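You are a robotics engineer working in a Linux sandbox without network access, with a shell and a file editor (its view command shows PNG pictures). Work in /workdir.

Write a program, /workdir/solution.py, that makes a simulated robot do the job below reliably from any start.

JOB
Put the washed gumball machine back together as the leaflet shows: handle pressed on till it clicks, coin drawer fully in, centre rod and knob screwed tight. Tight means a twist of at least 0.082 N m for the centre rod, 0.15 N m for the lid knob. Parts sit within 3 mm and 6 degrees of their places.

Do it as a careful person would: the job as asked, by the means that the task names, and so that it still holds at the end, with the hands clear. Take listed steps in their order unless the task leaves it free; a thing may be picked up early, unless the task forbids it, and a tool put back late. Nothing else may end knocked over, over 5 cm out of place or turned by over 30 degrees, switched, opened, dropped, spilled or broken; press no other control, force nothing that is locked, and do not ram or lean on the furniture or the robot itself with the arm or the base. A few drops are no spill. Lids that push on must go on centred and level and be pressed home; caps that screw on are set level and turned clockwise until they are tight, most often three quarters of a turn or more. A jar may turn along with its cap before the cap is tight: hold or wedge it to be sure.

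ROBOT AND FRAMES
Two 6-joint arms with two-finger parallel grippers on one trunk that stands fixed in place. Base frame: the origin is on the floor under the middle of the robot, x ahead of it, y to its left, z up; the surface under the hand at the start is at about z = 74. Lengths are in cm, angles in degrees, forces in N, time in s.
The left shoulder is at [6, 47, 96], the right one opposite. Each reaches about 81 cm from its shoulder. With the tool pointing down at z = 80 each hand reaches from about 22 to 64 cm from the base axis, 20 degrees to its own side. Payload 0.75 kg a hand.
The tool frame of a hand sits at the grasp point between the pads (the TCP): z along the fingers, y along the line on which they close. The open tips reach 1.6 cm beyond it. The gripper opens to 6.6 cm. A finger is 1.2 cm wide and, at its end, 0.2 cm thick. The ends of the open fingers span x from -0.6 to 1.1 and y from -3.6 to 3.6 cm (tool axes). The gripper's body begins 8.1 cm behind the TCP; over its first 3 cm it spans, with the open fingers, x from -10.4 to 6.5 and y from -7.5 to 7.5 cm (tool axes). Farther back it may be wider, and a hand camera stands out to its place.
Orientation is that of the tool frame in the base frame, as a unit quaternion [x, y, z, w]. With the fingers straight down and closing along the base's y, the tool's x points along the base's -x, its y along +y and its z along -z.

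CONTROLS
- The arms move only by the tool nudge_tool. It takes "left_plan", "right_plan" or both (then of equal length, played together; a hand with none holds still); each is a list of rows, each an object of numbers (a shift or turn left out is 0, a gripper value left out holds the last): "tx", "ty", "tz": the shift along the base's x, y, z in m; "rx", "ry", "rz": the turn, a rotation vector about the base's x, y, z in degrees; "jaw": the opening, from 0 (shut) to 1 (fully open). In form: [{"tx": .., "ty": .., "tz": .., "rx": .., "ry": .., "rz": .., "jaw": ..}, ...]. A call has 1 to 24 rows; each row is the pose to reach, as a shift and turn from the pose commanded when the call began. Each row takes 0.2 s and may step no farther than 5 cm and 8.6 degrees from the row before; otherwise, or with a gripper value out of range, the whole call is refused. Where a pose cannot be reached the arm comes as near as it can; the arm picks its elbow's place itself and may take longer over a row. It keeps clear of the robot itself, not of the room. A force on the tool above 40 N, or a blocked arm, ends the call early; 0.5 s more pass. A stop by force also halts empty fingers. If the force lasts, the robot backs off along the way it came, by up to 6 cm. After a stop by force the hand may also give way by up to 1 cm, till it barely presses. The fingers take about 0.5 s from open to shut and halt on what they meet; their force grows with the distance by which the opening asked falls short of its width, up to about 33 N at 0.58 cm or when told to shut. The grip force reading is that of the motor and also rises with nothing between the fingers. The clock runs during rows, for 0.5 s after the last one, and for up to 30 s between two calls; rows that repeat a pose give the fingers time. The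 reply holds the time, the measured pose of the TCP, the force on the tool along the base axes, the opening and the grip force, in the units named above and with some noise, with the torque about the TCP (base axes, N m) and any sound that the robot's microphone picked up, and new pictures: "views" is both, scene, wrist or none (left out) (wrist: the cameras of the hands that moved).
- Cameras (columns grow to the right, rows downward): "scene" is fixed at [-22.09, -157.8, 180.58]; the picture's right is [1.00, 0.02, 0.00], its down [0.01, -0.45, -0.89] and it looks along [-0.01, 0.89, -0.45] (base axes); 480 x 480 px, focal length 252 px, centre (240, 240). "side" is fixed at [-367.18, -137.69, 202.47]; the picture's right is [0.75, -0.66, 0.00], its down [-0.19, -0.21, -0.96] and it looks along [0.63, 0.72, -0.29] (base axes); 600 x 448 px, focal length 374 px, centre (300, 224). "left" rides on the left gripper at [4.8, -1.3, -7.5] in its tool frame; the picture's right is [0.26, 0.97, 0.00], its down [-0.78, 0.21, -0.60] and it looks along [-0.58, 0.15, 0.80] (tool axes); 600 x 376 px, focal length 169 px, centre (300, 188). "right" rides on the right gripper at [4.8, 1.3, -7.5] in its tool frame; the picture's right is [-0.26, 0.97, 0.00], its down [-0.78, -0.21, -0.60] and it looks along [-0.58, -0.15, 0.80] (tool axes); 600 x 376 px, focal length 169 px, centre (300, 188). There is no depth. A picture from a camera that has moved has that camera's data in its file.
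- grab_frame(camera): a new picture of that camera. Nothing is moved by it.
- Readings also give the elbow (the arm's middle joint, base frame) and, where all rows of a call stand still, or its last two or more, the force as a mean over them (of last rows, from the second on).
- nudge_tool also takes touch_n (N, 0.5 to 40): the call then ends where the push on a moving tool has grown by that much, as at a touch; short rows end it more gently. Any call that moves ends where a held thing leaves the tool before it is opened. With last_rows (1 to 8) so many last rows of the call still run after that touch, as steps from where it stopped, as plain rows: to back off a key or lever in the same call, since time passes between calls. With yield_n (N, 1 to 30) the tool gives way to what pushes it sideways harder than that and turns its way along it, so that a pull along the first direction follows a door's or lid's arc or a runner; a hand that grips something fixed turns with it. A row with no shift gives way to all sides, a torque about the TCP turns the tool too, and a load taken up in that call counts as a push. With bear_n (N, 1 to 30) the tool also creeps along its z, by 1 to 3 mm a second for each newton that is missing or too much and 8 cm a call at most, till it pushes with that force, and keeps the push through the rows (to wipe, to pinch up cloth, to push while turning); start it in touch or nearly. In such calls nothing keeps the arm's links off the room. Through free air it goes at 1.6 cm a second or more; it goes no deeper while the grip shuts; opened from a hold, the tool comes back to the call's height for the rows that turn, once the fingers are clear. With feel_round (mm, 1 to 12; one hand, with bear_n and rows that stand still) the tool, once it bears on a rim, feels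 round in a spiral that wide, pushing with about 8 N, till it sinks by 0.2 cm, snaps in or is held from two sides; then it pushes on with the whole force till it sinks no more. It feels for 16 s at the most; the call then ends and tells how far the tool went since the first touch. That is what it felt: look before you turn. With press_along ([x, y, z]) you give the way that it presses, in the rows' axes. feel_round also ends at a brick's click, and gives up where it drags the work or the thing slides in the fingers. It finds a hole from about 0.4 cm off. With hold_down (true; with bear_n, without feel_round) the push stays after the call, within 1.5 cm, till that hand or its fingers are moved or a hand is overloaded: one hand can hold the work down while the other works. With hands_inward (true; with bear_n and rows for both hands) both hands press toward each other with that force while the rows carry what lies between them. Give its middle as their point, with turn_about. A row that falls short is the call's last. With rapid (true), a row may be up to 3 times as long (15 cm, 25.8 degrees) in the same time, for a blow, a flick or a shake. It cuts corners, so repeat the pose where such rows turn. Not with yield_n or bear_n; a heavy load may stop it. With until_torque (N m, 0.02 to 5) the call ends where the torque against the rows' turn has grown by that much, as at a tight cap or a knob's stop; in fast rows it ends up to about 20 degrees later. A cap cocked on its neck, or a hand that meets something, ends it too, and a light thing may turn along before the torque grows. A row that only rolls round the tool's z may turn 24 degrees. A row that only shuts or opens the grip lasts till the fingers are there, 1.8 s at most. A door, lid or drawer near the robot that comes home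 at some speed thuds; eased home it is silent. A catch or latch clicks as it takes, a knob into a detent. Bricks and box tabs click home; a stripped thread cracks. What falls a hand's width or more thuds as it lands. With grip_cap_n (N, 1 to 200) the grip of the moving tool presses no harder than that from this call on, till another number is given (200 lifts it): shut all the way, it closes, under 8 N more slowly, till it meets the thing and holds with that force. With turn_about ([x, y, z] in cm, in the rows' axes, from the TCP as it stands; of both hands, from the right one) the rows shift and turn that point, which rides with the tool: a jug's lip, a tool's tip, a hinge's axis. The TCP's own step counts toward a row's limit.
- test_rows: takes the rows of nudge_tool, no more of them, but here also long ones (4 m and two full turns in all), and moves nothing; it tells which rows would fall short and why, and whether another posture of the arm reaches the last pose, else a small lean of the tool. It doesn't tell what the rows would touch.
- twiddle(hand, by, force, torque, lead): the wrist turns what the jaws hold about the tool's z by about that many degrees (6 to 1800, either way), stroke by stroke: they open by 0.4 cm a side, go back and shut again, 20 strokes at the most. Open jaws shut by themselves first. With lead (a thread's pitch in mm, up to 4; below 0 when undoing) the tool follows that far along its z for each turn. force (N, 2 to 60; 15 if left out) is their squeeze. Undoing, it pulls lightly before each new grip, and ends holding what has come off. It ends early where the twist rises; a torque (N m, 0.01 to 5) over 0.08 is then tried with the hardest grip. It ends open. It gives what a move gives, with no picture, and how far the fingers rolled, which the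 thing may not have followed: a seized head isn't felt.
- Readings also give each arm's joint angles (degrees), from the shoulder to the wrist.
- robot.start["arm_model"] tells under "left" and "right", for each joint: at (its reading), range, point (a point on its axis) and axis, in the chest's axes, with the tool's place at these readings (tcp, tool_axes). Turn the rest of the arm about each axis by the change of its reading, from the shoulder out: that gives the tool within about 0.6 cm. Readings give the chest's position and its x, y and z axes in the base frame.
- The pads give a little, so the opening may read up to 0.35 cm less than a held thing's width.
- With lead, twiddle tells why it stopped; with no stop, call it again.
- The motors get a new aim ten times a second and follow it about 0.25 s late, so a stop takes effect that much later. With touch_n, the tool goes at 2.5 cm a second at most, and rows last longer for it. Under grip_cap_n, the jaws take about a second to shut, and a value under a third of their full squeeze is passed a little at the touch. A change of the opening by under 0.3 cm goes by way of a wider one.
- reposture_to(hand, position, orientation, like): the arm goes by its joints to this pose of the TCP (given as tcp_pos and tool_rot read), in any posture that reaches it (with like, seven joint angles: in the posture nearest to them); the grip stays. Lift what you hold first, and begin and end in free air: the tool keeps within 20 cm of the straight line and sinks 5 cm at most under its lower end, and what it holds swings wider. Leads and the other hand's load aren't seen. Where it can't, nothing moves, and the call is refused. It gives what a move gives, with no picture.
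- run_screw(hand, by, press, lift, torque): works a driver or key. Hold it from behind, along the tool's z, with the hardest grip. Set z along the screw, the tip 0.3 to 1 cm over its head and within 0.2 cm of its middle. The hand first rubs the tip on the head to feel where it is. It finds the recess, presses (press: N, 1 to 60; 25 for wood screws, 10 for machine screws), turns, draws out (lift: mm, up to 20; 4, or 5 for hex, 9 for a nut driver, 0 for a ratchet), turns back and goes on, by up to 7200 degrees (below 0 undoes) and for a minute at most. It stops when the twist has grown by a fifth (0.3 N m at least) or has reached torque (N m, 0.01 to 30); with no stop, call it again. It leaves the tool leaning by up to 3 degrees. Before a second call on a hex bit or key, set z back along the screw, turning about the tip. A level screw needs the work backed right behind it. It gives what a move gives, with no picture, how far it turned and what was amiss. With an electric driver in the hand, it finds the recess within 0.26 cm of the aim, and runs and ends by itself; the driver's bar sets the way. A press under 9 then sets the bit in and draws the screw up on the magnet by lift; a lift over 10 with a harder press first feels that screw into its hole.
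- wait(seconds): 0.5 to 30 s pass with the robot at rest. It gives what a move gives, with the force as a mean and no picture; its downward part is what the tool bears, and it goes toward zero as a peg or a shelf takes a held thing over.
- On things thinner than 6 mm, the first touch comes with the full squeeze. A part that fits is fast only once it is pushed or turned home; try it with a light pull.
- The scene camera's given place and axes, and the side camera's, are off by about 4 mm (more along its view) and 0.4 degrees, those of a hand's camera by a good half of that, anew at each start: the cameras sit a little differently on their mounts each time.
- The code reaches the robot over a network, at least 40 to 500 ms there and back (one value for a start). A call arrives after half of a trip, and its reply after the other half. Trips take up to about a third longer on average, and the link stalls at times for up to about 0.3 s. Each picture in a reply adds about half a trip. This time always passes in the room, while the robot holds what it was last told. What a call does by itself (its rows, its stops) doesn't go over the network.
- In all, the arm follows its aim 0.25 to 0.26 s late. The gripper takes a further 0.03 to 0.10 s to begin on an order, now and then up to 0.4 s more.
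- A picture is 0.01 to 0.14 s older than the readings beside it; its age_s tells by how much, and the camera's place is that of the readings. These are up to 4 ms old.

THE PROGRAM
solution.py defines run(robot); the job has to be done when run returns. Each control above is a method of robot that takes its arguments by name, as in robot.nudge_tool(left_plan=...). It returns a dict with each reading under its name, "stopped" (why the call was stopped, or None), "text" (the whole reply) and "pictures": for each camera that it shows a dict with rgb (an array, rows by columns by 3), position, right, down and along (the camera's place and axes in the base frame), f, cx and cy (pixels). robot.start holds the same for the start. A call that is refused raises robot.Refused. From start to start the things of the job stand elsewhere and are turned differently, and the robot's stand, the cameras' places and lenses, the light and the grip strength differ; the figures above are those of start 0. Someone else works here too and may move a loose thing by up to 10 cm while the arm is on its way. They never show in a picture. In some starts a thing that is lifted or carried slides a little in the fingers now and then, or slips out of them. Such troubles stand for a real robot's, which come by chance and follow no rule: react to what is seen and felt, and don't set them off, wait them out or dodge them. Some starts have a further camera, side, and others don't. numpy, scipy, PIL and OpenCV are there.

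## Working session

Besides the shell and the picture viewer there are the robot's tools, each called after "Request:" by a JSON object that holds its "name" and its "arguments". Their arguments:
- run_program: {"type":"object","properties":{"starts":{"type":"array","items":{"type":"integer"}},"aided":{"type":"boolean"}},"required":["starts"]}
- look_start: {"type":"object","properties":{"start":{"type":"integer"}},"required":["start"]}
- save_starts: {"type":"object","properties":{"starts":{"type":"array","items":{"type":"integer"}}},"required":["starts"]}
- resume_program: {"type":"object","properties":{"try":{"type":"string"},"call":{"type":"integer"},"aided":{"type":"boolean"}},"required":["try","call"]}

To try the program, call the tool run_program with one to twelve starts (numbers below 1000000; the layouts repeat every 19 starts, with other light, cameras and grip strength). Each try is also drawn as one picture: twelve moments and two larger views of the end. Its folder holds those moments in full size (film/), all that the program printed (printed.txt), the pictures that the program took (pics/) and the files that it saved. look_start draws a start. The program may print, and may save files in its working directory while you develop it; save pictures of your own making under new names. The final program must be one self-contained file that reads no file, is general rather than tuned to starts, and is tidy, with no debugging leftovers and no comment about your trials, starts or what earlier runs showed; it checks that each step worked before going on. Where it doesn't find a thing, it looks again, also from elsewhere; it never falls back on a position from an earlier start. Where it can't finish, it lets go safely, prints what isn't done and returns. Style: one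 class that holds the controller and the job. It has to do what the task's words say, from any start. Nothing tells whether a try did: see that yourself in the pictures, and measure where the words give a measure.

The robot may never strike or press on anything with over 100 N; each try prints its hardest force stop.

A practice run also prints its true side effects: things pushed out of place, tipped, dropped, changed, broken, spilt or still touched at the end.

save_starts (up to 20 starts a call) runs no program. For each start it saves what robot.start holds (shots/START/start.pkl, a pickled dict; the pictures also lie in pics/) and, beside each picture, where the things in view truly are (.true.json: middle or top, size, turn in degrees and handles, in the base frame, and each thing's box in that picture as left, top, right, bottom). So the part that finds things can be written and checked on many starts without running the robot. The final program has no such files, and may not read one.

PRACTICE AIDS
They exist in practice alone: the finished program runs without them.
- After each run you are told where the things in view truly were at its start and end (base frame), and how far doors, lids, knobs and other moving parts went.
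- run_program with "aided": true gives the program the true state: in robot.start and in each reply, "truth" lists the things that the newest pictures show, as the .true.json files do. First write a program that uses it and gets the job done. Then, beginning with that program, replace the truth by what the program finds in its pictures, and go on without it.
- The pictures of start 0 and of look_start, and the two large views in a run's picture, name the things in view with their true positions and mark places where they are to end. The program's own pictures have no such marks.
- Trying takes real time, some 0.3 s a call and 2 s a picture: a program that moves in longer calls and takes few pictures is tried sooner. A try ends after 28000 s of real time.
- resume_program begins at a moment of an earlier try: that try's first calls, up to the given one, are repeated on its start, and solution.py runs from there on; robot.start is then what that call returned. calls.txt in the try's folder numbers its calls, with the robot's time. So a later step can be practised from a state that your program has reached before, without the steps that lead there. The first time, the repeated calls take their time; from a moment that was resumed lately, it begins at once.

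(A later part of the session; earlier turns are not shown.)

```bash
cd /workdir && cat src/d_arm.py src/e_vision.py
```

```text
# ---------------------------------------------------------------- the arms

SIDES = {'right': 1, 'left': -1}
UPPER_ARM, FOREARM, HAND, BEND = 30.585, 30.0, 19.97, 11.23
LOWEST, HIGHEST = np.array([-175, -104, 2, -175, -105, -175.]), np.array([175, 70, 178, 175, 126, 175.])
PLAY = np.array([0.17, 0.55, 0.42, 0.17, 0.22, 0.17])  # how far a joint's aim must lead before friction lets it go
DROOP = np.array([0, -0.17, -0.09, -0.7, -0.45, 0])  # how far it must lead for each N m of the arm's weight
DRAG = np.array([0, 0.075, 0, 0, 0, 0])  # how that weight adds to the play
OPEN = 6.6
PINCH = np.array([0.35, 0, 1.0])  # where the fingertips hold a thing, in the tool's frame


def shoulder(side):
    return np.array([6, -47 * SIDES[side], 96.])


def links(side, q):
    """Poses of the upper arm, forearm, wrist and tool."""
    s, q = SIDES[side], np.moveaxis(q, -1, 0)
    upper = pose(shoulder(side)) @ spin(Z, s * q[0]) @ spin(Y, q[1] + BEND)
    fore = upper @ shift(z=UPPER_ARM) @ spin(Y, q[2] - BEND)
    wrist = fore @ shift(z=FOREARM) @ spin(Z, s * q[3]) @ spin(Y, q[4])
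    return upper, fore, wrist, wrist @ shift(z=HAND) @ spin(Z, s * q[5])


def tool_at(side, q):
    return links(side, q)[3]


def postures(side, tool):
    """The two sets of joint angles that reach a tool pose (wrist bent either way); NaN where out of reach."""
    s, w = SIDES[side], carry(tool, -HAND * Z) - shoulder(side)
    d = np.where(norm(w) < UPPER_ARM + FOREARM, np.maximum(norm(w), 2), np.nan)
    swing, drop = np.degrees(np.arctan2(w[..., 1], w[..., 0])), angle_between(w, Z)
    up, down = (np.degrees(np.arccos((a * a + d * d - b * b) / (2 * a * d)))
                for a, b in ((UPPER_ARM, FOREARM), (FOREARM, UPPER_ARM)))
    m = inverse(spin(Z, swing) @ spin(Y, drop + down)) @ tool
    return np.stack([np.stack([s * swing, drop - up - BEND, up + down + BEND,
                               s * np.degrees(np.arctan2(f * m[..., 1, 2], f * m[..., 0, 2])),
                               f * np.degrees(np.arccos(np.clip(m[..., 2, 2], -1, 1))),
                               s * np.degrees(np.arctan2(f * m[..., 2, 1], -f * m[..., 2, 0]))], -1) for f in (1, -1)])


def posture_near(side, tool, q):
    both = postures(side, tool)
    both = q + wrap(both - q)
    first = np.abs(both[0] - q).sum(-1) < np.abs(both[1] - q).sum(-1)
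    return np.where(first[..., None], both[0], both[1])


def leeway(q):
    """How far the joints are from their limits, a stretched elbow and a straight wrist; negative if out of reach."""
    room = np.minimum(np.minimum(q - LOWEST, HIGHEST - q).min(-1), np.minimum(q[..., 2] - 22, np.abs(q[..., 4]) - 10))
    return np.nan_to_num(room, nan=-99)


def gravity_loads(side, q):
    """Rough torque of the arm's own weight on each joint (N m)."""
    upper, fore, wrist, _ = links(side, q)
    masses = [(0.8, carry(upper, 20 * Z)), (0.8, carry(fore, 15 * Z)), (0.9, carry(wrist, 8 * Z))]
    loads = np.zeros(np.shape(q))
    for joint, frame, axis, first in ((1, upper, 1, 0), (2, fore, 1, 1), (3, fore, 2, 2), (4, wrist, 1, 2)):
        lever = sum(mass * (middle - frame[..., :3, 3]) for mass, middle in masses[first:])
        loads[..., joint] = 0.0981 * dot(np.cross(lever, -Z), frame[..., :3, axis])
    return loads * [1, 1, 1, SIDES[side], 1, 1]


def true_angles(side, errors, q):
    """Joint angles corrected for the offsets of their readings and for their sag."""
    return q + errors[..., :6] + errors[..., 6:12] * gravity_loads(side, q)


def read_angles(side, state):
    """The joint readings, refined with the more finely given places of tool and elbow."""
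    given = np.delete(state[side + '_joint angles'], 2).astype(float)
    tool = pose(state[side + '_tcp_pos'], Rotation.from_quat(state[side + '_tool_rot']).as_matrix())
    q = given + np.r_[np.zeros((1, 6)), np.eye(6)] * 0.01
    _, fore, _, tools = links(side, q)
    misfit = np.c_[step_between(tool, tools) / np.repeat([0.01, 0.05], 3),
                   (fore[:, :3, 3] - state[side + '_elbow']) / 0.03, (q - given) / 0.04]
    return given - 0.01 * np.linalg.lstsq((misfit[1:] - misfit[0]).T, misfit[0], rcond=None)[0]


def hand_balls(side, gap):
    """Balls (x, y, z, radius) that cover the hand; the first six are the fingers' ends."""
    finger = [(0.37, 0.2, 1.1, 0.45), (0.3, 0.4, 0, 0.75), (0.15, 0.8, -1.8, 1.25), (0, 1.3, -4, 1.9), (0.6, 1.6, -6.2, 2.4)]
    balls = [(x, s * (gap / 2 + y), z, r) for x, y, z, r in finger for s in (1, -1)]
    balls += [(0, y, -9.9, 2.2) for y in (-5.8, -3, 0, 3, 5.8)] + [(4.7, 1.3 * SIDES[side], -8.8, 1.9)]
    balls += [(x, y, -12, 2.9) for x in (-4, -7.8) for y in (-1.7, 1.7)]
    return np.array(balls + [(0, 0, -13.5, 4), (0, 0, -19, 4.2)])


def arm_balls(side, q, hand):
    """Middles and radii of the balls that cover hand and arm."""
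    upper, fore, _, tool = links(side, q)
    middles = [carry(tool, hand[:, :3]), carry(fore, np.outer([0, 7, 14, 20, 25], Z)), carry(upper, np.outer([10, 20], Z))]
    return np.concatenate(middles, -2), np.r_[hand[:, 3], 5.5, 4.5, 4, 4, 4, 5.5, 5.5]


def distance_to(block, points):
    d = np.abs(points - block.middle) - block.half + (block.radius, block.radius, 0)
    flat = norm(np.maximum(d[..., :2], 0)) + np.minimum(d[..., :2].max(-1), 0) - block.radius
    return np.hypot(np.maximum(flat, 0), np.maximum(d[..., 2], 0)) + np.minimum(np.maximum(flat, d[..., 2]), 0)


def balls_of(blocks, size=1.2):
    """Balls that cover some blocks."""
    balls = []
    for b in blocks:
        r = min(b.half.min() + 0.15, size)
        room = np.maximum(b.half - r + 0.1, 0)
        points = np.transpose(grid(*[np.linspace(-v, v, int(np.ceil(v / 1.6)) + 1) for v in room]))
        if b.radius:
            points[:, :2] *= np.minimum(1, room[0] / np.maximum(norm(points[:, :2]), 1e-6))[:, None]
        outermost = (np.abs(points) > room - 0.01)[:, room > 0.5].any(1) | (norm(points[:, :2]) > room[0] - 0.01)
        balls.append(np.c_[points[outermost] + b.middle, np.full(outermost.sum(), r)])
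    return np.concatenate(balls)


def balls_are_fine(balls):
    return np.r_[balls[:, 3] < 1.3, np.zeros(7, bool)]


TOP_HEAVY = ('body', 'globe', 'rod', 'ring', 'wheel', 'baffle', 'lid')


# ---------------------------------------------------------------- pictures

def finger_shape(gap):
    """Edges of the fingers, by which a camera finds how it sits on its hand."""
    def at(s, x, z, out=0.0):
        return x, s * (gap / 2 + 0.005 + 0.097 * (1.56 - z) + out), z
    return join(*[shape for s in (1, -1) for shape in (
        lines([at(s, -2.072, -4), at(s, -0.086, 1.56), at(s, 0.829, 1.56)], -s * Y),
        lines([at(s, 0.829, 1.56, 0.407), at(s, 1.591, -2, 1.446)], X),
        lines([at(s, -1.074, -4), at(s, 0.286, -0.197)], -s * Y),
        lines([at(s, 1.034, -4), at(s, 0.697, -2.289)], -s * Y))])


FINGER_HULLS = (
    [(-0.09, 0, 1.56), (0.83, 0, 1.56), (0.83, 0.42, 1.56), (-2.1, 0.55, -4), (1.93, 0.55, -4), (1.6, 1.82, -2), (1.6, 2.3, -4)],
    [(x, y, z) for x, z in ((1.7, -3.5), (2.45, -4.2), (2.9, -5), (3.05, -5.7), (2.9, -6.4), (-1, -4)) for y in (0.6, 2.25)],
    [(x, y, z) for x, z in ((-2.1, -3.9), (2.6, -6.3), (1.5, -8), (-2.6, -7.5)) for y in (0.5, 2.3)])


def given_pose(picture):
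    return pose(picture['position'], Rotation.from_matrix(np.c_[picture['right'], picture['down'], picture['along']]).as_matrix())


def pixels(view, points):
    return points[..., :2] / np.maximum(points[..., 2:], 0.2) * view.focal + view.centre


def rays(view, uv):
    return np.concatenate([(uv - view.centre) / view.focal, np.ones(np.shape(uv)[:-1] + (1,))], -1)


def finger_mask(view, mount, gap):
    mask = np.zeros(view.image.shape[:2], np.uint8)
    for s, hull in product((1, -1), FINGER_HULLS):
        uv = pixels(view, carry(inverse(mount), (np.array(hull) + Y * gap / 2) * (1, s, 1)))
        cv2.fillConvexPoly(mask, cv2.convexHull(np.round(uv).astype(np.int32)), 1)
    mask[-28:] = 1
    mask = cv2.dilate(mask, cv2.getStructuringElement(cv2.MORPH_ELLIPSE, (7, 7)))
    return cv2.copyMakeBorder(mask[2:-2, 2:-2], 2, 2, 2, 2, cv2.BORDER_CONSTANT, value=1)


def look_up(image, uv, kind=cv2.INTER_LINEAR):
    """The image's values at any array of pixel places."""
    flat = uv.reshape(-1, uv.shape[-2], 2).astype(np.float32)
    out = cv2.remap(image, flat, None, kind, borderMode=cv2.BORDER_REPLICATE)
    return out.reshape(uv.shape[:-1] + image.shape[2:])


def edges_in(view, model, seen, blockers=NO_FACES):
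    """The model's edge points that show when it has pose seen in the camera's frame."""
    p, t, out, facing, border = outline(model, inverse(seen)[:3, 3])
    points = carry(seen, p)
    uv = pixels(view, points)
    show = np.flatnonzero(facing & (points[:, 2] > 1) & (look_up(view.mask, uv, cv2.INTER_NEAREST) == 0))
    faces = np.concatenate([carry(seen, model['faces']), blockers])
    show = show[~hidden(points[show], faces, 0.06 + 2.2 * np.maximum(model['rounding'][show], 0))]
    p, points, uv = p[show], points[show], uv[show]
    along = (pixels(view, points + 0.01 * t[show] @ seen[:3, :3].T) - uv) / 0.01
    normal = unit(along)[:, ::-1] * (-1, 1)
    pull = (np.c_[normal, -dot(normal, points[:, :2]) / points[:, 2]] * view.focal / points[:, 2:]) @ seen[:3, :3]
    sign = np.where(dot(pull, out[show]) < 0, -1, 1)[:, None]
    return SimpleNamespace(uv=uv, normal=normal * sign, slope=np.c_[pull, np.radians(np.cross(p, pull))] * sign,
                           border=border[show], weight=np.minimum(norm(along) * model['spacing'][show] / 4, 1),
                           share=len(show) / max(facing.sum(), 1))


def contrast_across(view, edges, offsets, width):
    """How fast the colour changes along each edge point's normal."""
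    line = edges.uv[:, None] + offsets[:, None] * edges.normal[:, None]
    along = edges.normal[:, None, ::-1] * (-1, 1)
    colours = np.mean([look_up(view.image, line + k * along, cv2.INTER_CUBIC) for k in np.linspace(-width, width, 4)], 0)
    change = norm(np.gradient(colours, offsets, axis=1)) / 1.73
    return change * (look_up(view.mask, line, cv2.INTER_NEAREST) == 0)


def nearest_edges(view, edges, reach):
    """For each edge point, how far along its normal the picture has an edge, and how clear that is."""
    offsets = np.arange(-reach - 3, reach + 3.01, 0.5)
    change = contrast_across(view, edges, offsets, 1.5)
    peak = (change >= cv2.dilate(change, np.ones((1, 3)))) & (change > 0.45 * cv2.dilate(change, np.ones((1, 9))))
    peak &= np.abs(offsets) <= reach + 0.5
    best = (peak * change / (change + 6) * np.exp(-0.5 * (offsets / (0.6 * reach)) ** 2)).argmax(1).clip(1, len(offsets) - 2)
    a, b, c = (change[np.arange(len(best)), best + k] for k in (-1, 0, 1))
    found = peak[np.arange(len(best)), best] & (a > 0) & (c > 0)
    return offsets[best] + found * 0.25 * (a - c) / np.minimum(a - 2 * b + c, -1e-6), found * b ** 2 / (b ** 2 + 9)


def rough_fit(view, model, seen, doubt, blockers):
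    """Searches the whole range of doubt (a covariance) for the poses whose edges lie best on the picture's."""
    edges = edges_in(view, model, seen, blockers)
    if len(edges.uv) < 12:
        return [seen]
    values, vectors = np.linalg.eigh(doubt)
    root = vectors * np.sqrt(np.maximum(values, 0))
    keep = np.linspace(0, len(edges.uv) - 1, min(len(edges.uv), 220)).astype(int)
    slope, weight = (edges.slope @ root)[keep], edges.weight[keep] / edges.weight[keep].sum()
    scatter = np.percentile(norm(slope), 80)
    if scatter < 1:
        return [seen]
    reach = int(np.clip(3.5 * scatter, 6, 70))
    change = contrast_across(view, edges, np.arange(-reach, reach + 1.), 2.5)[keep]
    change = change ** 2 / (change ** 2 + 36)
    change -= 0.7 * cv2.blur(change, (13, 1))
    random = np.random.default_rng(0)
    tries = random.normal(size=(5000, 6)) * 1.2
    for blur in [b for b in (6, 4, 2.7, 1.8) if b < scatter / 2.5] + [1.2, 0.8, 0.6]:
        soft = cv2.GaussianBlur(cv2.dilate(change, np.ones((1, 2 * int(blur) + 1))), (0, 0), sigmaX=blur, sigmaY=0.01)
        soft[:, [0, -1]] = 0
        at = np.clip(np.rint(tries @ slope.T).astype(int) + reach, 0, 2 * reach)
        best = tries[np.argsort(0.004 * dot(tries, tries) - soft[np.arange(len(keep)), at] @ weight)[:80]]
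        nearby = np.linalg.cholesky(np.linalg.inv((slope.T * weight) @ slope / (0.45 * blur) ** 2 + 8 * np.eye(6)))
        tries = np.r_[best, np.repeat(best, 25, 0) + random.normal(size=(2000, 6)) @ nearby.T]
    rivals = [b for b in best if np.sqrt(((slope @ (b - best[0])) ** 2) @ weight) > 2]
    return [moved(seen, root @ b) for b in [best[0]] + rivals[:1]]


def fine_fit(view, model, seen, expected, doubt, blockers):
    """Pulls the pose onto the nearest edges. Gives the pose, what the picture tells of it, and the share that fits."""
    prior = np.linalg.inv(doubt + spread(0.002, 0.01))
    for reach in (5, 3.5, 2.5, 2, 1.5, 1.5):
        edges = edges_in(view, model, seen, blockers)
        if edges.weight.sum() < 6:
            return SimpleNamespace(seen=seen, knowledge=np.zeros((6, 6)), score=0, share=0, worth=-1)
        miss, clear = nearest_edges(view, edges, reach)
        weight = edges.weight * clear / (1 + (miss / (0.35 * reach)) ** 2)
        weight *= 1 / 0.35 ** 2 / np.sqrt(1 + edges.weight.sum() / 20)
        knowledge = (edges.slope.T * weight) @ edges.slope
        seen = moved(seen, np.linalg.solve(knowledge + prior, edges.slope.T @ (weight * miss) + prior @ step_between(seen, expected)))
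    score = (clear * np.exp(-0.5 * (miss / 0.7) ** 2)) @ edges.weight / edges.weight.sum()
    away = step_between(expected, seen)
    return SimpleNamespace(seen=seen, knowledge=knowledge, score=score, share=edges.share,
                           worth=score - 0.004 * away @ prior @ away)


def fit(view, model, expected, doubt, blockers=NO_FACES):
    """The model's pose in the camera's frame, given where it is expected and the doubt of that."""
    starts = rough_fit(view, model, expected, doubt, blockers)
    if np.abs(step_between(expected, starts[0]) / np.repeat([0.3, 2], 3)).max() > 1:
        starts += rough_fit(view, model, starts[0], doubt * 0.1, blockers)[:1]
    if starts[0] is not expected:
        starts.append(expected)
    return max((fine_fit(view, model, s, expected, doubt, blockers) for s in starts), key=lambda f: f.worth)
```

```bash
cd /workdir && cat src/f_holds.py src/g_core.py
```

```text
# ---------------------------------------------------------------- how the parts are held and put in

ROUND = np.arange(0, 360, 20)
LEANS = np.array([-40, -25, -10, 0, 10, 20, 30, 40, 47, 54])


def grasps(contact, width, azimuths, leans=LEANS, about=(0,), best=5, spare=1.8, final=True):
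    """Grasps in a part's frame. The fingertips meet at contact and close along y turned by the azimuth; the hand
    leans away from its camera's side; about repeats all that round the part's axis. Only final grasps can fit the part."""
    about, azimuth, lean = grid(about, azimuths, leans)
    found = np.recarray(len(lean), [('tool', float, (4, 4)), ('cost', float), ('width', float), ('opening', float), ('final', bool)])
    found.tool = spin(Z, about) @ pose(contact) @ spin(Z, azimuth) @ spin(Y, 180 + lean) @ pose(-PINCH)
    found.cost, found.width, found.opening, found.final = ((lean - best) / 25) ** 2, width, width + spare, final
    return found


GRASPS = {name: np.concatenate(families).view(np.recarray) for name, families in dict(
    body=[grasps((0, 5.15, 7.2), 0.7, [0, 180], about=[0, 90, 180, 270], spare=2.3)],
    drawer=[grasps((3.2, 0, 1.45), 1.12, [0], [25, 30, 35, 40, 45], best=38),
            grasps((0.5, 0, 1.4), 3.96, [0, 180], final=False),
            grasps((-3.9, 0, 1.6), 0.3, [90, 270], LEANS[1:-2], final=False)],
    chute=[grasps((0, -0.5, 1.5), 3.1, [270], [20, 25, 30, 35, 40, 45], best=32),
           grasps((0, -0.2, 1.5), 3.1, [270], LEANS[3:], final=False), grasps((0, -0.2, 1.5), 3.1, [90], LEANS[:4], final=False),
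           grasps((0, 1.31, 1.9), 5, [90, 270], spare=1.6, final=False), grasps((0, 1.31, 3), 0.38, [0, 180], final=False)],
    plate=[grasps((0, 1.66, 1.25), 3, [90], [30, 35, 40, 45], best=42),
           grasps((0, 1.66, 1.25), 3, [90, 270], final=False), grasps((0, 1.66, 1.3), 1.33, [0, 180], spare=1.3, final=False)],
    handle=[grasps((0, 0, 1.75), 3.8, [90], [25, 30, 35, 40, 45], about=[0, 180], best=36),
            grasps((0, 0, 1.75), 3.8, [90, 270], final=False), grasps((0, 0, 1.85), 1.08, [0, 180], final=False)],
    wheel=[grasps((0, 0, 1.75), 2.78, ROUND)],
    baffle=[grasps((0, 0, 1.1), 2.26, ROUND)],
    rod=[grasps((0, 0, 10), 1.21, np.arange(30, 390, 60))],
    ring=[grasps((0, 5.25, 1.2), 0.5, [0, 180], about=ROUND)],
    globe=[grasps((0, 3.95, 9.3), 0.3, [0, 180], about=ROUND, spare=2.2)],
    lid=[grasps((0, 0, 1.95), 2.64, ROUND)],
    knob=[grasps((0, 0, 0.9), 2.56, ROUND)]).items()}


def entry(way, depth, nose=(0, 0, 0), play=(0.1, 0.1, 0.1), lean=(0, 0, 0)):
    """From its seat a part comes out along way (body's frame) and is free after depth. Its nose (own frame) goes in
    first and has about this play in the body's axes; lean is how far it is best aimed toward a face that guides it."""
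    return SimpleNamespace(way=way, depth=depth, nose=nose, play=np.array(play) * (1 - np.abs(way)), lean=np.array(lean))


ENTRIES = dict(
    drawer=entry(X, 5.73, (-4, 0, 1), (0, 0.12, 0.07), (0, 0, 0.03)),
    chute=entry(Z, 8, (0, 1.3, 0), (0.1, 0.06, 0)),
    plate=entry(Z, 4.6, (0, -2.4, 0.2), (0.1, 0.06, 0)),
    handle=entry(-Y, 0.9, play=(0.06, 0, 0.06)),
    wheel=entry(Z, 2.8, play=(0.12, 0.12, 0)), baffle=entry(Z, 0.8), rod=entry(Z, 2.1),
    ring=entry(Z, 13.3), globe=entry(Z, 12.4), lid=entry(Z, 3), knob=entry(Z, 0.6))


def seats(name):
    """The part's seat in each of the turns that come to the same."""
    return PARTS[name].seat @ spin(Z, np.arange(0, 360, PARTS[name].period or 20))


# ---------------------------------------------------------------- the controller and the job

ARM_DOUBT = np.r_[1.5, 1.5, 1.5, 3, 3, 3, 0, 0.05, 0.3, 0.5, 0.5, 0, 0.04, 0.04, 0.06, 0.2, 0.2, 0.2] + 1e-4
READING_NOISE = spread(0.04, 0.15)
SIDE_PARTS = ('drawer', 'chute', 'plate', 'handle')
SWEEP = 9  # how far the machine reaches from its axis
PARKED = np.array([5, -35, 105, 0, 90, 0.])


class Assembler:
    """Finds the parts, calibrates the arms on them, and assembles the machine. A step that fails raises RuntimeError."""

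    def __init__(self, robot):
        self.robot = robot
        self.random = np.random.default_rng(1)
        self.arms = {side: SimpleNamespace(side=side, errors=slice(18 * k, 18 * k + 18), held=None, friction=np.c_[np.zeros(6), PLAY],
                                           friction_doubt=np.diag([0.25, 0.1]) * PLAY[:, None, None] ** 2)
                     for k, side in enumerate(SIDES)}
        self.take_readings(robot.start)
        self.guess = np.r_[np.zeros(36), TABLE]
        self.guess_doubt = np.r_[ARM_DOUBT, ARM_DOUBT, 0.3]
        self.estimate, self.covariance = self.guess.copy(), np.diag(self.guess_doubt ** 2)
        self.sightings, self.spots, self.fitted, self.ignored = [], {}, [], []
        self.machine = PARTS['body'].model
        for arm in self.arms.values():
            arm.aim, arm.aim_known = arm.read, False
            self.find_mount(arm, robot.start['pictures'][arm.side])

    # ------------------------------------------------------------ readings and plain moves

    def take_readings(self, reply):
        self.reply = reply
        for side, arm in self.arms.items():
            arm.read, arm.gap = read_angles(side, reply), reply[side + '_finger_gap']

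    def angles(self, arm, read=None):
        return true_angles(arm.side, self.estimate[arm.errors], arm.read if read is None else read)

    def readings_for(self, arm, q):
        return q - (self.angles(arm, q) - q)

    def tool(self, arm):
        return tool_at(arm.side, self.angles(arm))

    def other(self, arm):
        return next(a for a in self.arms.values() if a is not arm)

    def command(self, control, arm, **arguments):
        """Calls a control that moves the arm by itself, after which its aim is known only roughly."""
        self.take_readings(getattr(self.robot, control)(**arguments))
        arm.aim, arm.aim_known = arm.read, False

    def send(self, arm, aims, gap=None, **options):
        """Rows that aim the joints at these readings. Tells whether they ran to their end."""
        corners = np.r_[[arm.aim], aims]
        poses = tool_at(arm.side, corners)
        steps = step_between(poses[:-1], poses[1:])
        pieces = np.maximum(norm(steps[:, :3]) / 4.8, norm(steps[:, 3:]) / 8.3).astype(int) + 1
        aims = np.concatenate([np.linspace(a, b, n + 1)[1:] for a, b, n in zip(corners, aims, pieces)])
        for rows in np.array_split(aims, -(-len(aims) // 24)):
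            origin, poses = tool_at(arm.side, arm.aim), tool_at(arm.side, rows)
            steps = np.c_[(poses[:, :3, 3] - origin[:3, 3]) / 100, rotvec(poses @ inverse(origin))]
            plan = [dict(zip(('tx', 'ty', 'tz', 'rx', 'ry', 'rz'), step.tolist())) for step in steps]
            if gap is not None:
                plan[0]['jaw'], gap = float(np.clip(gap / OPEN, 0, 1)), None
            known = arm.aim_known
            self.command('nudge_tool', arm, **{arm.side + '_plan': plan}, **options)
            if self.reply['stopped']:
                return False
            arm.aim, arm.aim_known = rows[-1], known
        return True

    def slack(self, arm, q):
        """By how much the joints' aim must differ from their readings for the arm to bear only itself."""
        return arm.friction[:, 0] + DROOP * gravity_loads(arm.side, q)

    def follow(self, arm, path, gap=None, free=True):
        """Moves through rows of joint angles, each aim leading by the friction that the joint has to overcome."""
        readings, way, ways = self.readings_for(arm, path), np.zeros(6), []
        steps = np.diff(np.r_[[arm.read], readings], axis=0)
        for step, ahead in zip(steps, np.cumsum(steps[::-1], 0)[::-1]):
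            way = np.where(np.abs(step) + np.abs(ahead) > 0.03, np.sign(step), way)
            ways.append(way)
        play = arm.friction[:, 1] + DRAG * np.abs(gravity_loads(arm.side, readings))
        aims = readings + self.slack(arm, readings) + np.array(ways) * play
        rest = readings[-1] + self.slack(arm, readings[-1])
        done = self.send(arm, np.r_[aims, aims[-1:], aims[-1:], [rest]], gap)
        if done and free:
            self.learn_friction(arm, way, readings[-1] - arm.read, np.abs(steps).sum(0))
        return done

    def learn_friction(self, arm, way, shortfall, distance):
        """Kalman step for the middle and half width of each joint's dead band."""
        doubt = arm.friction_doubt + np.diag([1, 0.3]) * (PLAY ** 2 * (0.01 + 0.08 * min(distance.max() / 20, 1)))[:, None, None]
        slope = np.stack([np.abs(way), way], 1)
        cross = (doubt @ slope[..., None])[..., 0]
        gain = cross / (dot(slope, cross) + 0.13 ** 2 + (0.1 * min(distance.max() / 10, 1)) ** 2)[:, None]
        arm.friction += gain * np.clip(shortfall, -0.6, 0.6)[:, None]
        arm.friction[:, 1] = np.clip(arm.friction[:, 1], 0.2 * PLAY, 2 * PLAY)
        arm.friction_doubt = doubt - gain[:, :, None] * cross[:, None]

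    def paced(self, arm, corners, pace):
        """Rows along a line through joint space, at most pace cm apart, that start and end gently."""
        part = np.linspace(0, 1, 41)[1:, None]
        q = np.concatenate([corners[:1]] + [a + part * (b - a) for a, b in zip(corners, corners[1:])])
        tools = tool_at(arm.side, q)
        steps = step_between(tools[:-1], tools[1:])
        rows = np.max([norm(steps[:, :3]) / pace, norm(steps[:, 3:]) / min(2 * pace, 6.5),
                       np.abs(np.diff(q, axis=0)).max(1) / 8], 0)
        rows = np.r_[0, np.cumsum(rows + 1e-9)]
        count = int(np.ceil(rows[-1])) + 2 * (rows[-1] > 1.5)
        speed = np.minimum(np.minimum(np.arange(1, count + 1), np.arange(count, 0, -1)) / 3, 1)
        at = np.cumsum(speed) / speed.sum() * rows[-1]
        return np.stack([np.interp(at, rows, joint) for joint in q.T], 1)

    def line(self, arm, start, end, q=None):
        """Joint angles along a straight line of the tool."""
        step = step_between(start, end)
        count = int(max(norm(step[:3]) / 2, norm(step[3:]) / 6)) + 2
        path = [self.angles(arm) if q is None else q]
        for tool in moved(start, np.linspace(0, 1, count)[:, None] * step):
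            path.append(posture_near(arm.side, tool, path[-1]))
        return np.array(path[1:])

    def slide(self, arm, tool, pace=1.5, gap=None, free=True):
        """Moves the tool along a straight line."""
        path = self.line(arm, self.tool(arm), tool)
        if leeway(path).min() < -9:
            raise RuntimeError('a short move lies out of reach')
        self.follow(arm, self.paced(arm, path, pace), gap, free)

    def settle(self, arm, tool, point=PINCH, within=0.05, tries=6, loose=np.zeros(3)):
        """Corrects the tool's pose till a point of it (tool frame) lies within the given distance; more along loose."""
        loose = loose @ tool[:3, :3]
        weights = np.diag(np.repeat([1 / within, 1 / 0.7], 3))
        weights[:3, :3] -= np.outer(loose, loose) * (1 / within - 1 / 0.12)
        for _ in range(tries):
            q = self.angles(arm)
            miss = step_between(tool_at(arm.side, q + np.r_[np.zeros((1, 6)), np.eye(6)]) @ pose(point), tool @ pose(point)) @ weights
            if norm(miss[0, :3]) < 1 and norm(miss[0, 3:]) < 1.3:
                break
            slope, effort = (miss[0] - miss[1:]).T, np.diag([0.1, 0.3, 0.3, 0.3, 0.3, 0.3])
            for stiff in (1e4, 0):
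                step = np.linalg.solve(slope.T @ slope + effort + np.diag([0, stiff, 0, 0, 0, 0]), slope.T @ miss[0])
                if norm((miss[0] - slope @ step)[3:]) < 0.9:
                    break
            step = np.where(np.abs(step) < 0.025, 0, step)
            self.follow(arm, self.paced(arm, np.array([q, q + step]), 1.5))

    def grip(self, arm, gap, force=200):
        """Opens or shuts the fingers without moving the arm."""
        self.send(arm, np.tile(arm.aim, (3, 1)), gap, grip_cap_n=force)

    # ------------------------------------------------------------ calibration
    # The unknowns are each arm's errors, the table's height and the spots (x, y, heading) where parts were seen.

    def new_spot(self, name, place, doubt=(2, 2, 30), lie=None):
        """From now on the part counts as lying about at this pose; earlier sightings stay with its old spot."""
        if lie is None:
            lie = self.spots[name].lie if name in self.spots else np.eye(4)
        flat = place @ inverse(lie)
        values = [flat[0, 3], flat[1, 3], heading(flat)]
        self.spots[name] = SimpleNamespace(at=len(self.estimate) + np.arange(3), lie=lie)
        self.guess, self.estimate = np.r_[self.guess, values], np.r_[self.estimate, values]
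        self.guess_doubt = np.r_[self.guess_doubt, doubt]
        self.covariance = np.pad(self.covariance, (0, 3))
        self.covariance[-3:, -3:] = np.diag(np.square(doubt))

    def where(self, name):
        if name in self.fitted:
            return self.where('body') @ PARTS[name].seat
        x, y, angle = self.estimate[self.spots[name].at]
        return shift(x, y, self.estimate[36]) @ spin(Z, angle) @ self.spots[name].lie

    def camera(self, view):
        arm = self.arms[view.side]
        return moved(tool_at(arm.side, self.angles(arm, view.read)) @ arm.mount, self.estimate[arm.errors][12:])

    def mount(self, arm):
        return moved(arm.mount, self.estimate[arm.errors][12:])

    def expected(self, arm, read, at, lie):
        """Poses of spots in the camera's frame, their slopes by the unknowns that matter, and those unknowns."""
        unknowns = np.c_[np.tile(np.r_[arm.errors, 36], (len(at), 1)), at]
        v = self.estimate[unknowns] + np.r_[np.zeros((1, 22)), np.eye(22)][:, None] * 0.01
        camera = moved(tool_at(arm.side, true_angles(arm.side, v, read)) @ arm.mount, v[..., 12:18])
        seen = inverse(camera) @ shift(v[..., 19], v[..., 20], v[..., 18]) @ spin(Z, v[..., 21]) @ lie
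        return seen[0], np.moveaxis(step_between(seen[0], seen[1:]), 0, -1) / 0.01, unknowns

    def foresee(self, arm, read, name):
        """Where a part should show in the camera's frame at these readings, and the doubt of that."""
        spot = self.spots[name]
        seen, slope, unknowns = self.expected(arm, read, np.tile(spot.at, (len(read), 1)), spot.lie)
        return seen, slope @ self.covariance[np.ix_(unknowns[0], unknowns[0])] @ np.swapaxes(slope, 1, 2)

    def record(self, view, name, found):
        noise = seen_from(found.seen, READING_NOISE)
        knowledge = found.knowledge @ np.linalg.inv(np.eye(6) + noise @ found.knowledge)
        self.sightings.append(SimpleNamespace(side=view.side, read=view.read, spot=self.spots[name], seen=found.seen,
                                              knowledge=(knowledge + knowledge.T) / 2))
        for _ in range(3):
            self.improve_estimate()

    def improve_estimate(self):
        """One robust Gauss-Newton step over all sightings."""
        normal = np.diag(self.guess_doubt ** -2.0)
        pull = normal @ (self.guess - self.estimate)
        for arm in self.arms.values():
            own = [s for s in self.sightings if s.side == arm.side]
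            if not own:
                continue
            seen, slopes, unknowns = self.expected(arm, *(np.array(v) for v in zip(*[(s.read, s.spot.at, s.spot.lie) for s in own])))
            misses = step_between(seen, np.array([s.seen for s in own]))
            for s, slope, index, miss in zip(own, slopes, unknowns, misses):
                s.misfit = miss @ s.knowledge @ miss
                weight = s.knowledge / (1 + getattr(s, 'tried', 0) * s.misfit / 25)
                s.tried = 1
                normal[np.ix_(index, index)] += slope.T @ weight @ slope
                pull[index] += slope.T @ weight @ miss
        self.covariance = np.linalg.inv(normal)
        self.estimate = self.estimate + self.covariance @ pull

    # ------------------------------------------------------------ looking

    def view_of(self, arm, picture):
        return SimpleNamespace(side=arm.side, read=posture_near(arm.side, given_pose(picture) @ arm.given_tool, arm.read),
                               focal=picture['f'], centre=np.array([picture['cx'], picture['cy']]) - 0.5,
                               image=cv2.GaussianBlur(picture['rgb'].astype(np.float32), (0, 0), 0.6),
                               mask=np.zeros(picture['rgb'].shape[:2], np.uint8))

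    def find_mount(self, arm, picture):
        tool = arm.given_tool = inverse(given_pose(picture)) @ tool_at(arm.side, arm.read)
        found = fit(self.view_of(arm, picture), sampled(finger_shape(arm.gap), 0.15), tool, seen_from(tool, spread(0.25, 0.2)))
        arm.mount = inverse(found.seen if found.score > 0.5 else tool)

    def picture(self, arm):
        view = self.view_of(arm, self.robot.grab_frame(camera=arm.side)['pictures'][arm.side])
        view.mask = finger_mask(view, self.mount(arm), arm.gap)
        return view

    def blockers(self, view, name):
        """Triangles, in the camera's frame, of the other parts that may stand in front of this one."""
        arm, back = self.arms[view.side], inverse(self.camera(view))
        faces = [NO_FACES]
        if arm.held not in (None, name):
            faces.append(carry(inverse(self.mount(arm)) @ arm.hold, PARTS[arm.held].model['faces']))
        target = (inverse(self.mount(arm)) @ arm.hold if arm.held == name else back @ self.where(name))[:3, 3]
        for other in self.lying():
            seen = back @ self.where(other)
            if other != name and norm(np.cross(seen[:3, 3], unit(target))) < 14 and seen[2, 3] < target[2] + 12:
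                faces.append(carry(seen, self.model_of(other)['faces']))
        return np.concatenate(faces)

    def model_of(self, name):
        return self.machine if name == 'body' else PARTS[name].model

    def lying(self):
        """The parts that lie on the table."""
        held = [arm.held for arm in self.arms.values()]
        return [name for name in self.spots if name not in held and name not in self.fitted]

    def measure(self, view, name):
        """Fits a part on the table in a picture. Gives its pose as this camera sees it, or None if it is not there."""
        seen, doubt = (v[0] for v in self.foresee(self.arms[view.side], view.read[None], name))
        found = fit(view, self.model_of(name), seen, 2 * (doubt + seen_from(seen, READING_NOISE)), self.blockers(view, name))
        if found.worth < 0.42:
            return None
        self.record(view, name, found)
        return self.camera(view) @ found.seen

    def measure_held(self, view, doubt):
        """Fits the held part; doubt is the covariance of its pose about the fingertips, in the tool's axes."""
        arm = self.arms[view.side]
        mount = self.mount(arm)
        found = fit(view, self.model_of(arm.held), inverse(mount) @ arm.hold, seen_from(pose(-PINCH) @ arm.hold, doubt),
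                    self.blockers(view, arm.held))
        if found.worth > 0.3:
            arm.hold = mount @ found.seen
        return found.worth > 0.3

    # ------------------------------------------------------------ keeping clear

    def obstacles(self, skip=(), close=None, body=None):
        """Poses and blocks of the table, the robot's stand, what stands behind the parts, and the parts.
        With close, the fingers' ends may come near the table and the parts so named; body puts the machine elsewhere."""
        blocks = [(shift(z=self.estimate[36]), solid(200, 200, (-50, 0)), close is not None and 'close'),
                  (np.eye(4), solid((-30, 19), 67, (0, 84)), None), (self.backdrop, solid((0, 60), 100, 60), None)]
        blocks += [(pose(shoulder(side)), disc(8, -15, 6), 'base') for side in SIDES]
        machine = ['body'] + self.fitted if body is not None else []
        return blocks + [(body @ PARTS[name].seat if name in machine else self.where(name), block, name in (close or ()) and 'close')
                         for name in self.lying() + self.fitted if name not in (*skip, *self.ignored) for block in PARTS[name].solids]

    def balls(self, arm, gap=None):
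        """Balls that cover the hand and what it holds, in the tool's frame."""
        balls = hand_balls(arm.side, arm.gap if gap is None else gap)
        if arm.held:
            load = balls_of(PARTS[arm.held].solids)
            balls = np.r_[balls, np.c_[carry(arm.hold, load[:, :3]), load[:, 3]]]
        return balls

    def clearance(self, arm, q, balls, obstacles, alone=False):
        """For each posture, the middles of the arm's balls and how far each is from touching anything."""
        middles, radii = arm_balls(arm.side, q, balls)
        room = np.full(middles.shape[:-1], 30.0)
        low, high = middles.reshape(-1, 3).min(0), middles.reshape(-1, 3).max(0)
        for place, block, kind in obstacles:
            middle = carry(place, block.middle)
            if norm(middle - np.clip(middle, low, high)) < norm(block.half) + 9:
                own = slice(6 * (kind == 'close'), len(balls) if kind == 'base' else None)
                room[..., own] = np.minimum(room[..., own], distance_to(block, carry(inverse(place), middles[..., own, :])))
        if not alone:
            other = self.other(arm)
            theirs, sizes = arm_balls(other.side, self.angles(other), self.balls(other))
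            near = norm(theirs - np.clip(theirs, low, high)) < 16
            if near.any():
                room = np.minimum(room, (norm(middles[..., None, :] - theirs[near]) - sizes[near]).min(-1) - 1)
        return middles, room - radii

    def route(self, arm, goal, balls):
        """Corners of a free path through joint space, found in a road map whose roads are checked as needed."""
        start, obstacles = self.angles(arm), self.obstacles()
        ends, end_room = self.clearance(arm, np.array([start, goal]), balls, obstacles)
        margin = np.where(balls_are_fine(balls), 1.8, 2.5)
        lean = angle_between(tool_at(arm.side, np.array([start, goal]))[:, :3, :3] @ arm.hold[:3, 2], Z).max() if arm.held else 0

        def free(q):
            middles, room = self.clearance(arm, q, balls, obstacles)
            needed = np.minimum(margin, (end_room - 0.15 + 0.15 * norm(middles[:, None] - ends)).min(1))
            upright = arm.held not in TOP_HEAVY or angle_between(tool_at(arm.side, q)[:, :3, :3] @ arm.hold[:3, 2], Z) < lean + 15
            return (room >= needed).all(1) & upright

        tools = tool_at(arm.side, np.array([start, goal]))
        nodes = [start, goal]
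        for part, up, back in product((0, 0.33, 0.67, 1), (0, 3, 7, 12, 18, 26), (0, 7, 15)):
            q = start + part * (goal - start)
            tool = pose(tools[0, :3, 3] + part * (tools[1, :3, 3] - tools[0, :3, 3]), tool_at(arm.side, q)[:3, :3])
            if arm.held in TOP_HEAVY and lean < 20:
                top = tool[:3, :3] @ arm.hold[:3, 2]
                tool[:3, :3] = turn(np.degrees(np.cross(top, Z))) @ tool[:3, :3]
            tool[:3, 3] += up * Z + back * unit((shoulder(arm.side) - tool[:3, 3]) * (1, 1, 0))
            nodes.append(posture_near(arm.side, tool, q))
        part = self.random.random((120, 1))
        nodes = np.r_[nodes, start + part * (goal - start) + self.random.normal((0, -15, 0, 0, 0, 0), (15, 15, 20, 25, 25, 30), (120, 6))]
        nodes = np.r_[nodes[:2], [q for q in nodes[2:] if leeway(q) > 1] or np.zeros((0, 6))]
        nodes = nodes[free(nodes) | (np.arange(len(nodes)) < 2)]
        roads = norm((nodes[:, None] - nodes) * (1, 1, 0.8, 0.4, 0.5, 0.3)) + 6 + 25 * (np.outer(nodes[:, 4], nodes[:, 4]) < 0)
        checked = set()
        for _ in range(400):
            way, before = [1], dijkstra(roads, indices=0, return_predecessors=True)[1]
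            if before[1] < 0:
                break
            while way[-1]:
                way.append(before[way[-1]])
            for a, b in zip(way, way[1:]):
                if (a, b) not in checked:
                    count = int(roads[a, b] / 1.5) + 2
                    if not free(np.linspace(nodes[a], nodes[b], count)[1:-1]).all():
                        roads[a, b] = roads[b, a] = 0
                        break
                    checked.add((a, b))
            else:
                return nodes[way[::-1]]
        raise RuntimeError('no free way for the %s arm' % arm.side)

    def travel(self, arm, goal, gap=None):
        """Takes the arm to a posture by a free path."""
        for _ in range(3):
            if not arm.aim_known:
                self.reposture(arm, self.angles(arm))
            corners = self.route(arm, goal, self.balls(arm, max(arm.gap, gap or 0)))
            flips = np.flatnonzero(corners[1:, 4] * corners[:-1, 4] < 0) + 1
            for k, leg in enumerate(np.split(corners, flips)):
                if k:
                    self.reposture(arm, leg[0])
                if len(leg) > 1 and not self.follow(arm, self.paced(arm, np.r_[[self.angles(arm)], leg[1:]], 2.5 if arm.held else 3.5), gap):
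                    break
            if np.abs(self.angles(arm) - goal).max() < 8:
                return
        raise RuntimeError('the %s arm did not get where it was sent' % arm.side)

    def reposture(self, arm, q):
        """Goes by the joints, which passes the straight wrist and leaves the aim exactly known."""
        aim = self.readings_for(arm, q)
        aim += self.slack(arm, aim)
        tool = tool_at(arm.side, aim)
        try:
            self.command('reposture_to', arm, hand=arm.side, position=tool[:3, 3].tolist(),
                         orientation=Rotation.from_matrix(tool[:3, :3]).as_quat().tolist(), like=np.insert(aim, 2, 0).tolist())
        except self.robot.Refused:
            raise RuntimeError('the %s arm cannot change its posture' % arm.side) from None
        if not self.reply['stopped']:
            arm.aim, arm.aim_known = aim, True

    def park(self, arm):
        if np.abs(self.angles(arm) - PARKED).max() > 8:
            self.travel(arm, PARKED)

    def effort(self, arm, q):
        """Cost of a posture: the way there, and lack of room for the joints."""
        return (0.02 * norm((q - self.angles(arm)) * (1, 1, 1, 0.6, 0.6, 0.5)) + 3 * np.exp(-np.maximum(leeway(q), 0) / 8)
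                + 3 * (q[..., 4] < 0) + 0.00015 * q[..., 3] ** 2)

    def viewpoints(self, arm, target, distances, slopes, azimuths=np.arange(0, 360, 30), margin=2.0):
        """Postures from which the camera has the target in the free part of its picture, and their lines of sight."""
        distance, slope, azimuth, roll = grid(distances, slopes, azimuths, np.arange(0, 360, 30))
        camera = pose(target) @ spin(Z, azimuth) @ spin(Y, 90 + np.array(slope)) @ spin(Z, roll) @ shift(z=-distance)
        tools = camera @ spin(X, -24) @ inverse(self.mount(arm))
        q = postures(arm.side, tools)[0]
        good = np.flatnonzero((leeway(q) > 4) & (tools[:, 2, 2] < -0.2))
        if len(good):
            good = good[self.clearance(arm, q[good], self.balls(arm), self.obstacles())[1].min(1) > margin]
        return q[good], camera[good, :3, 3]
```

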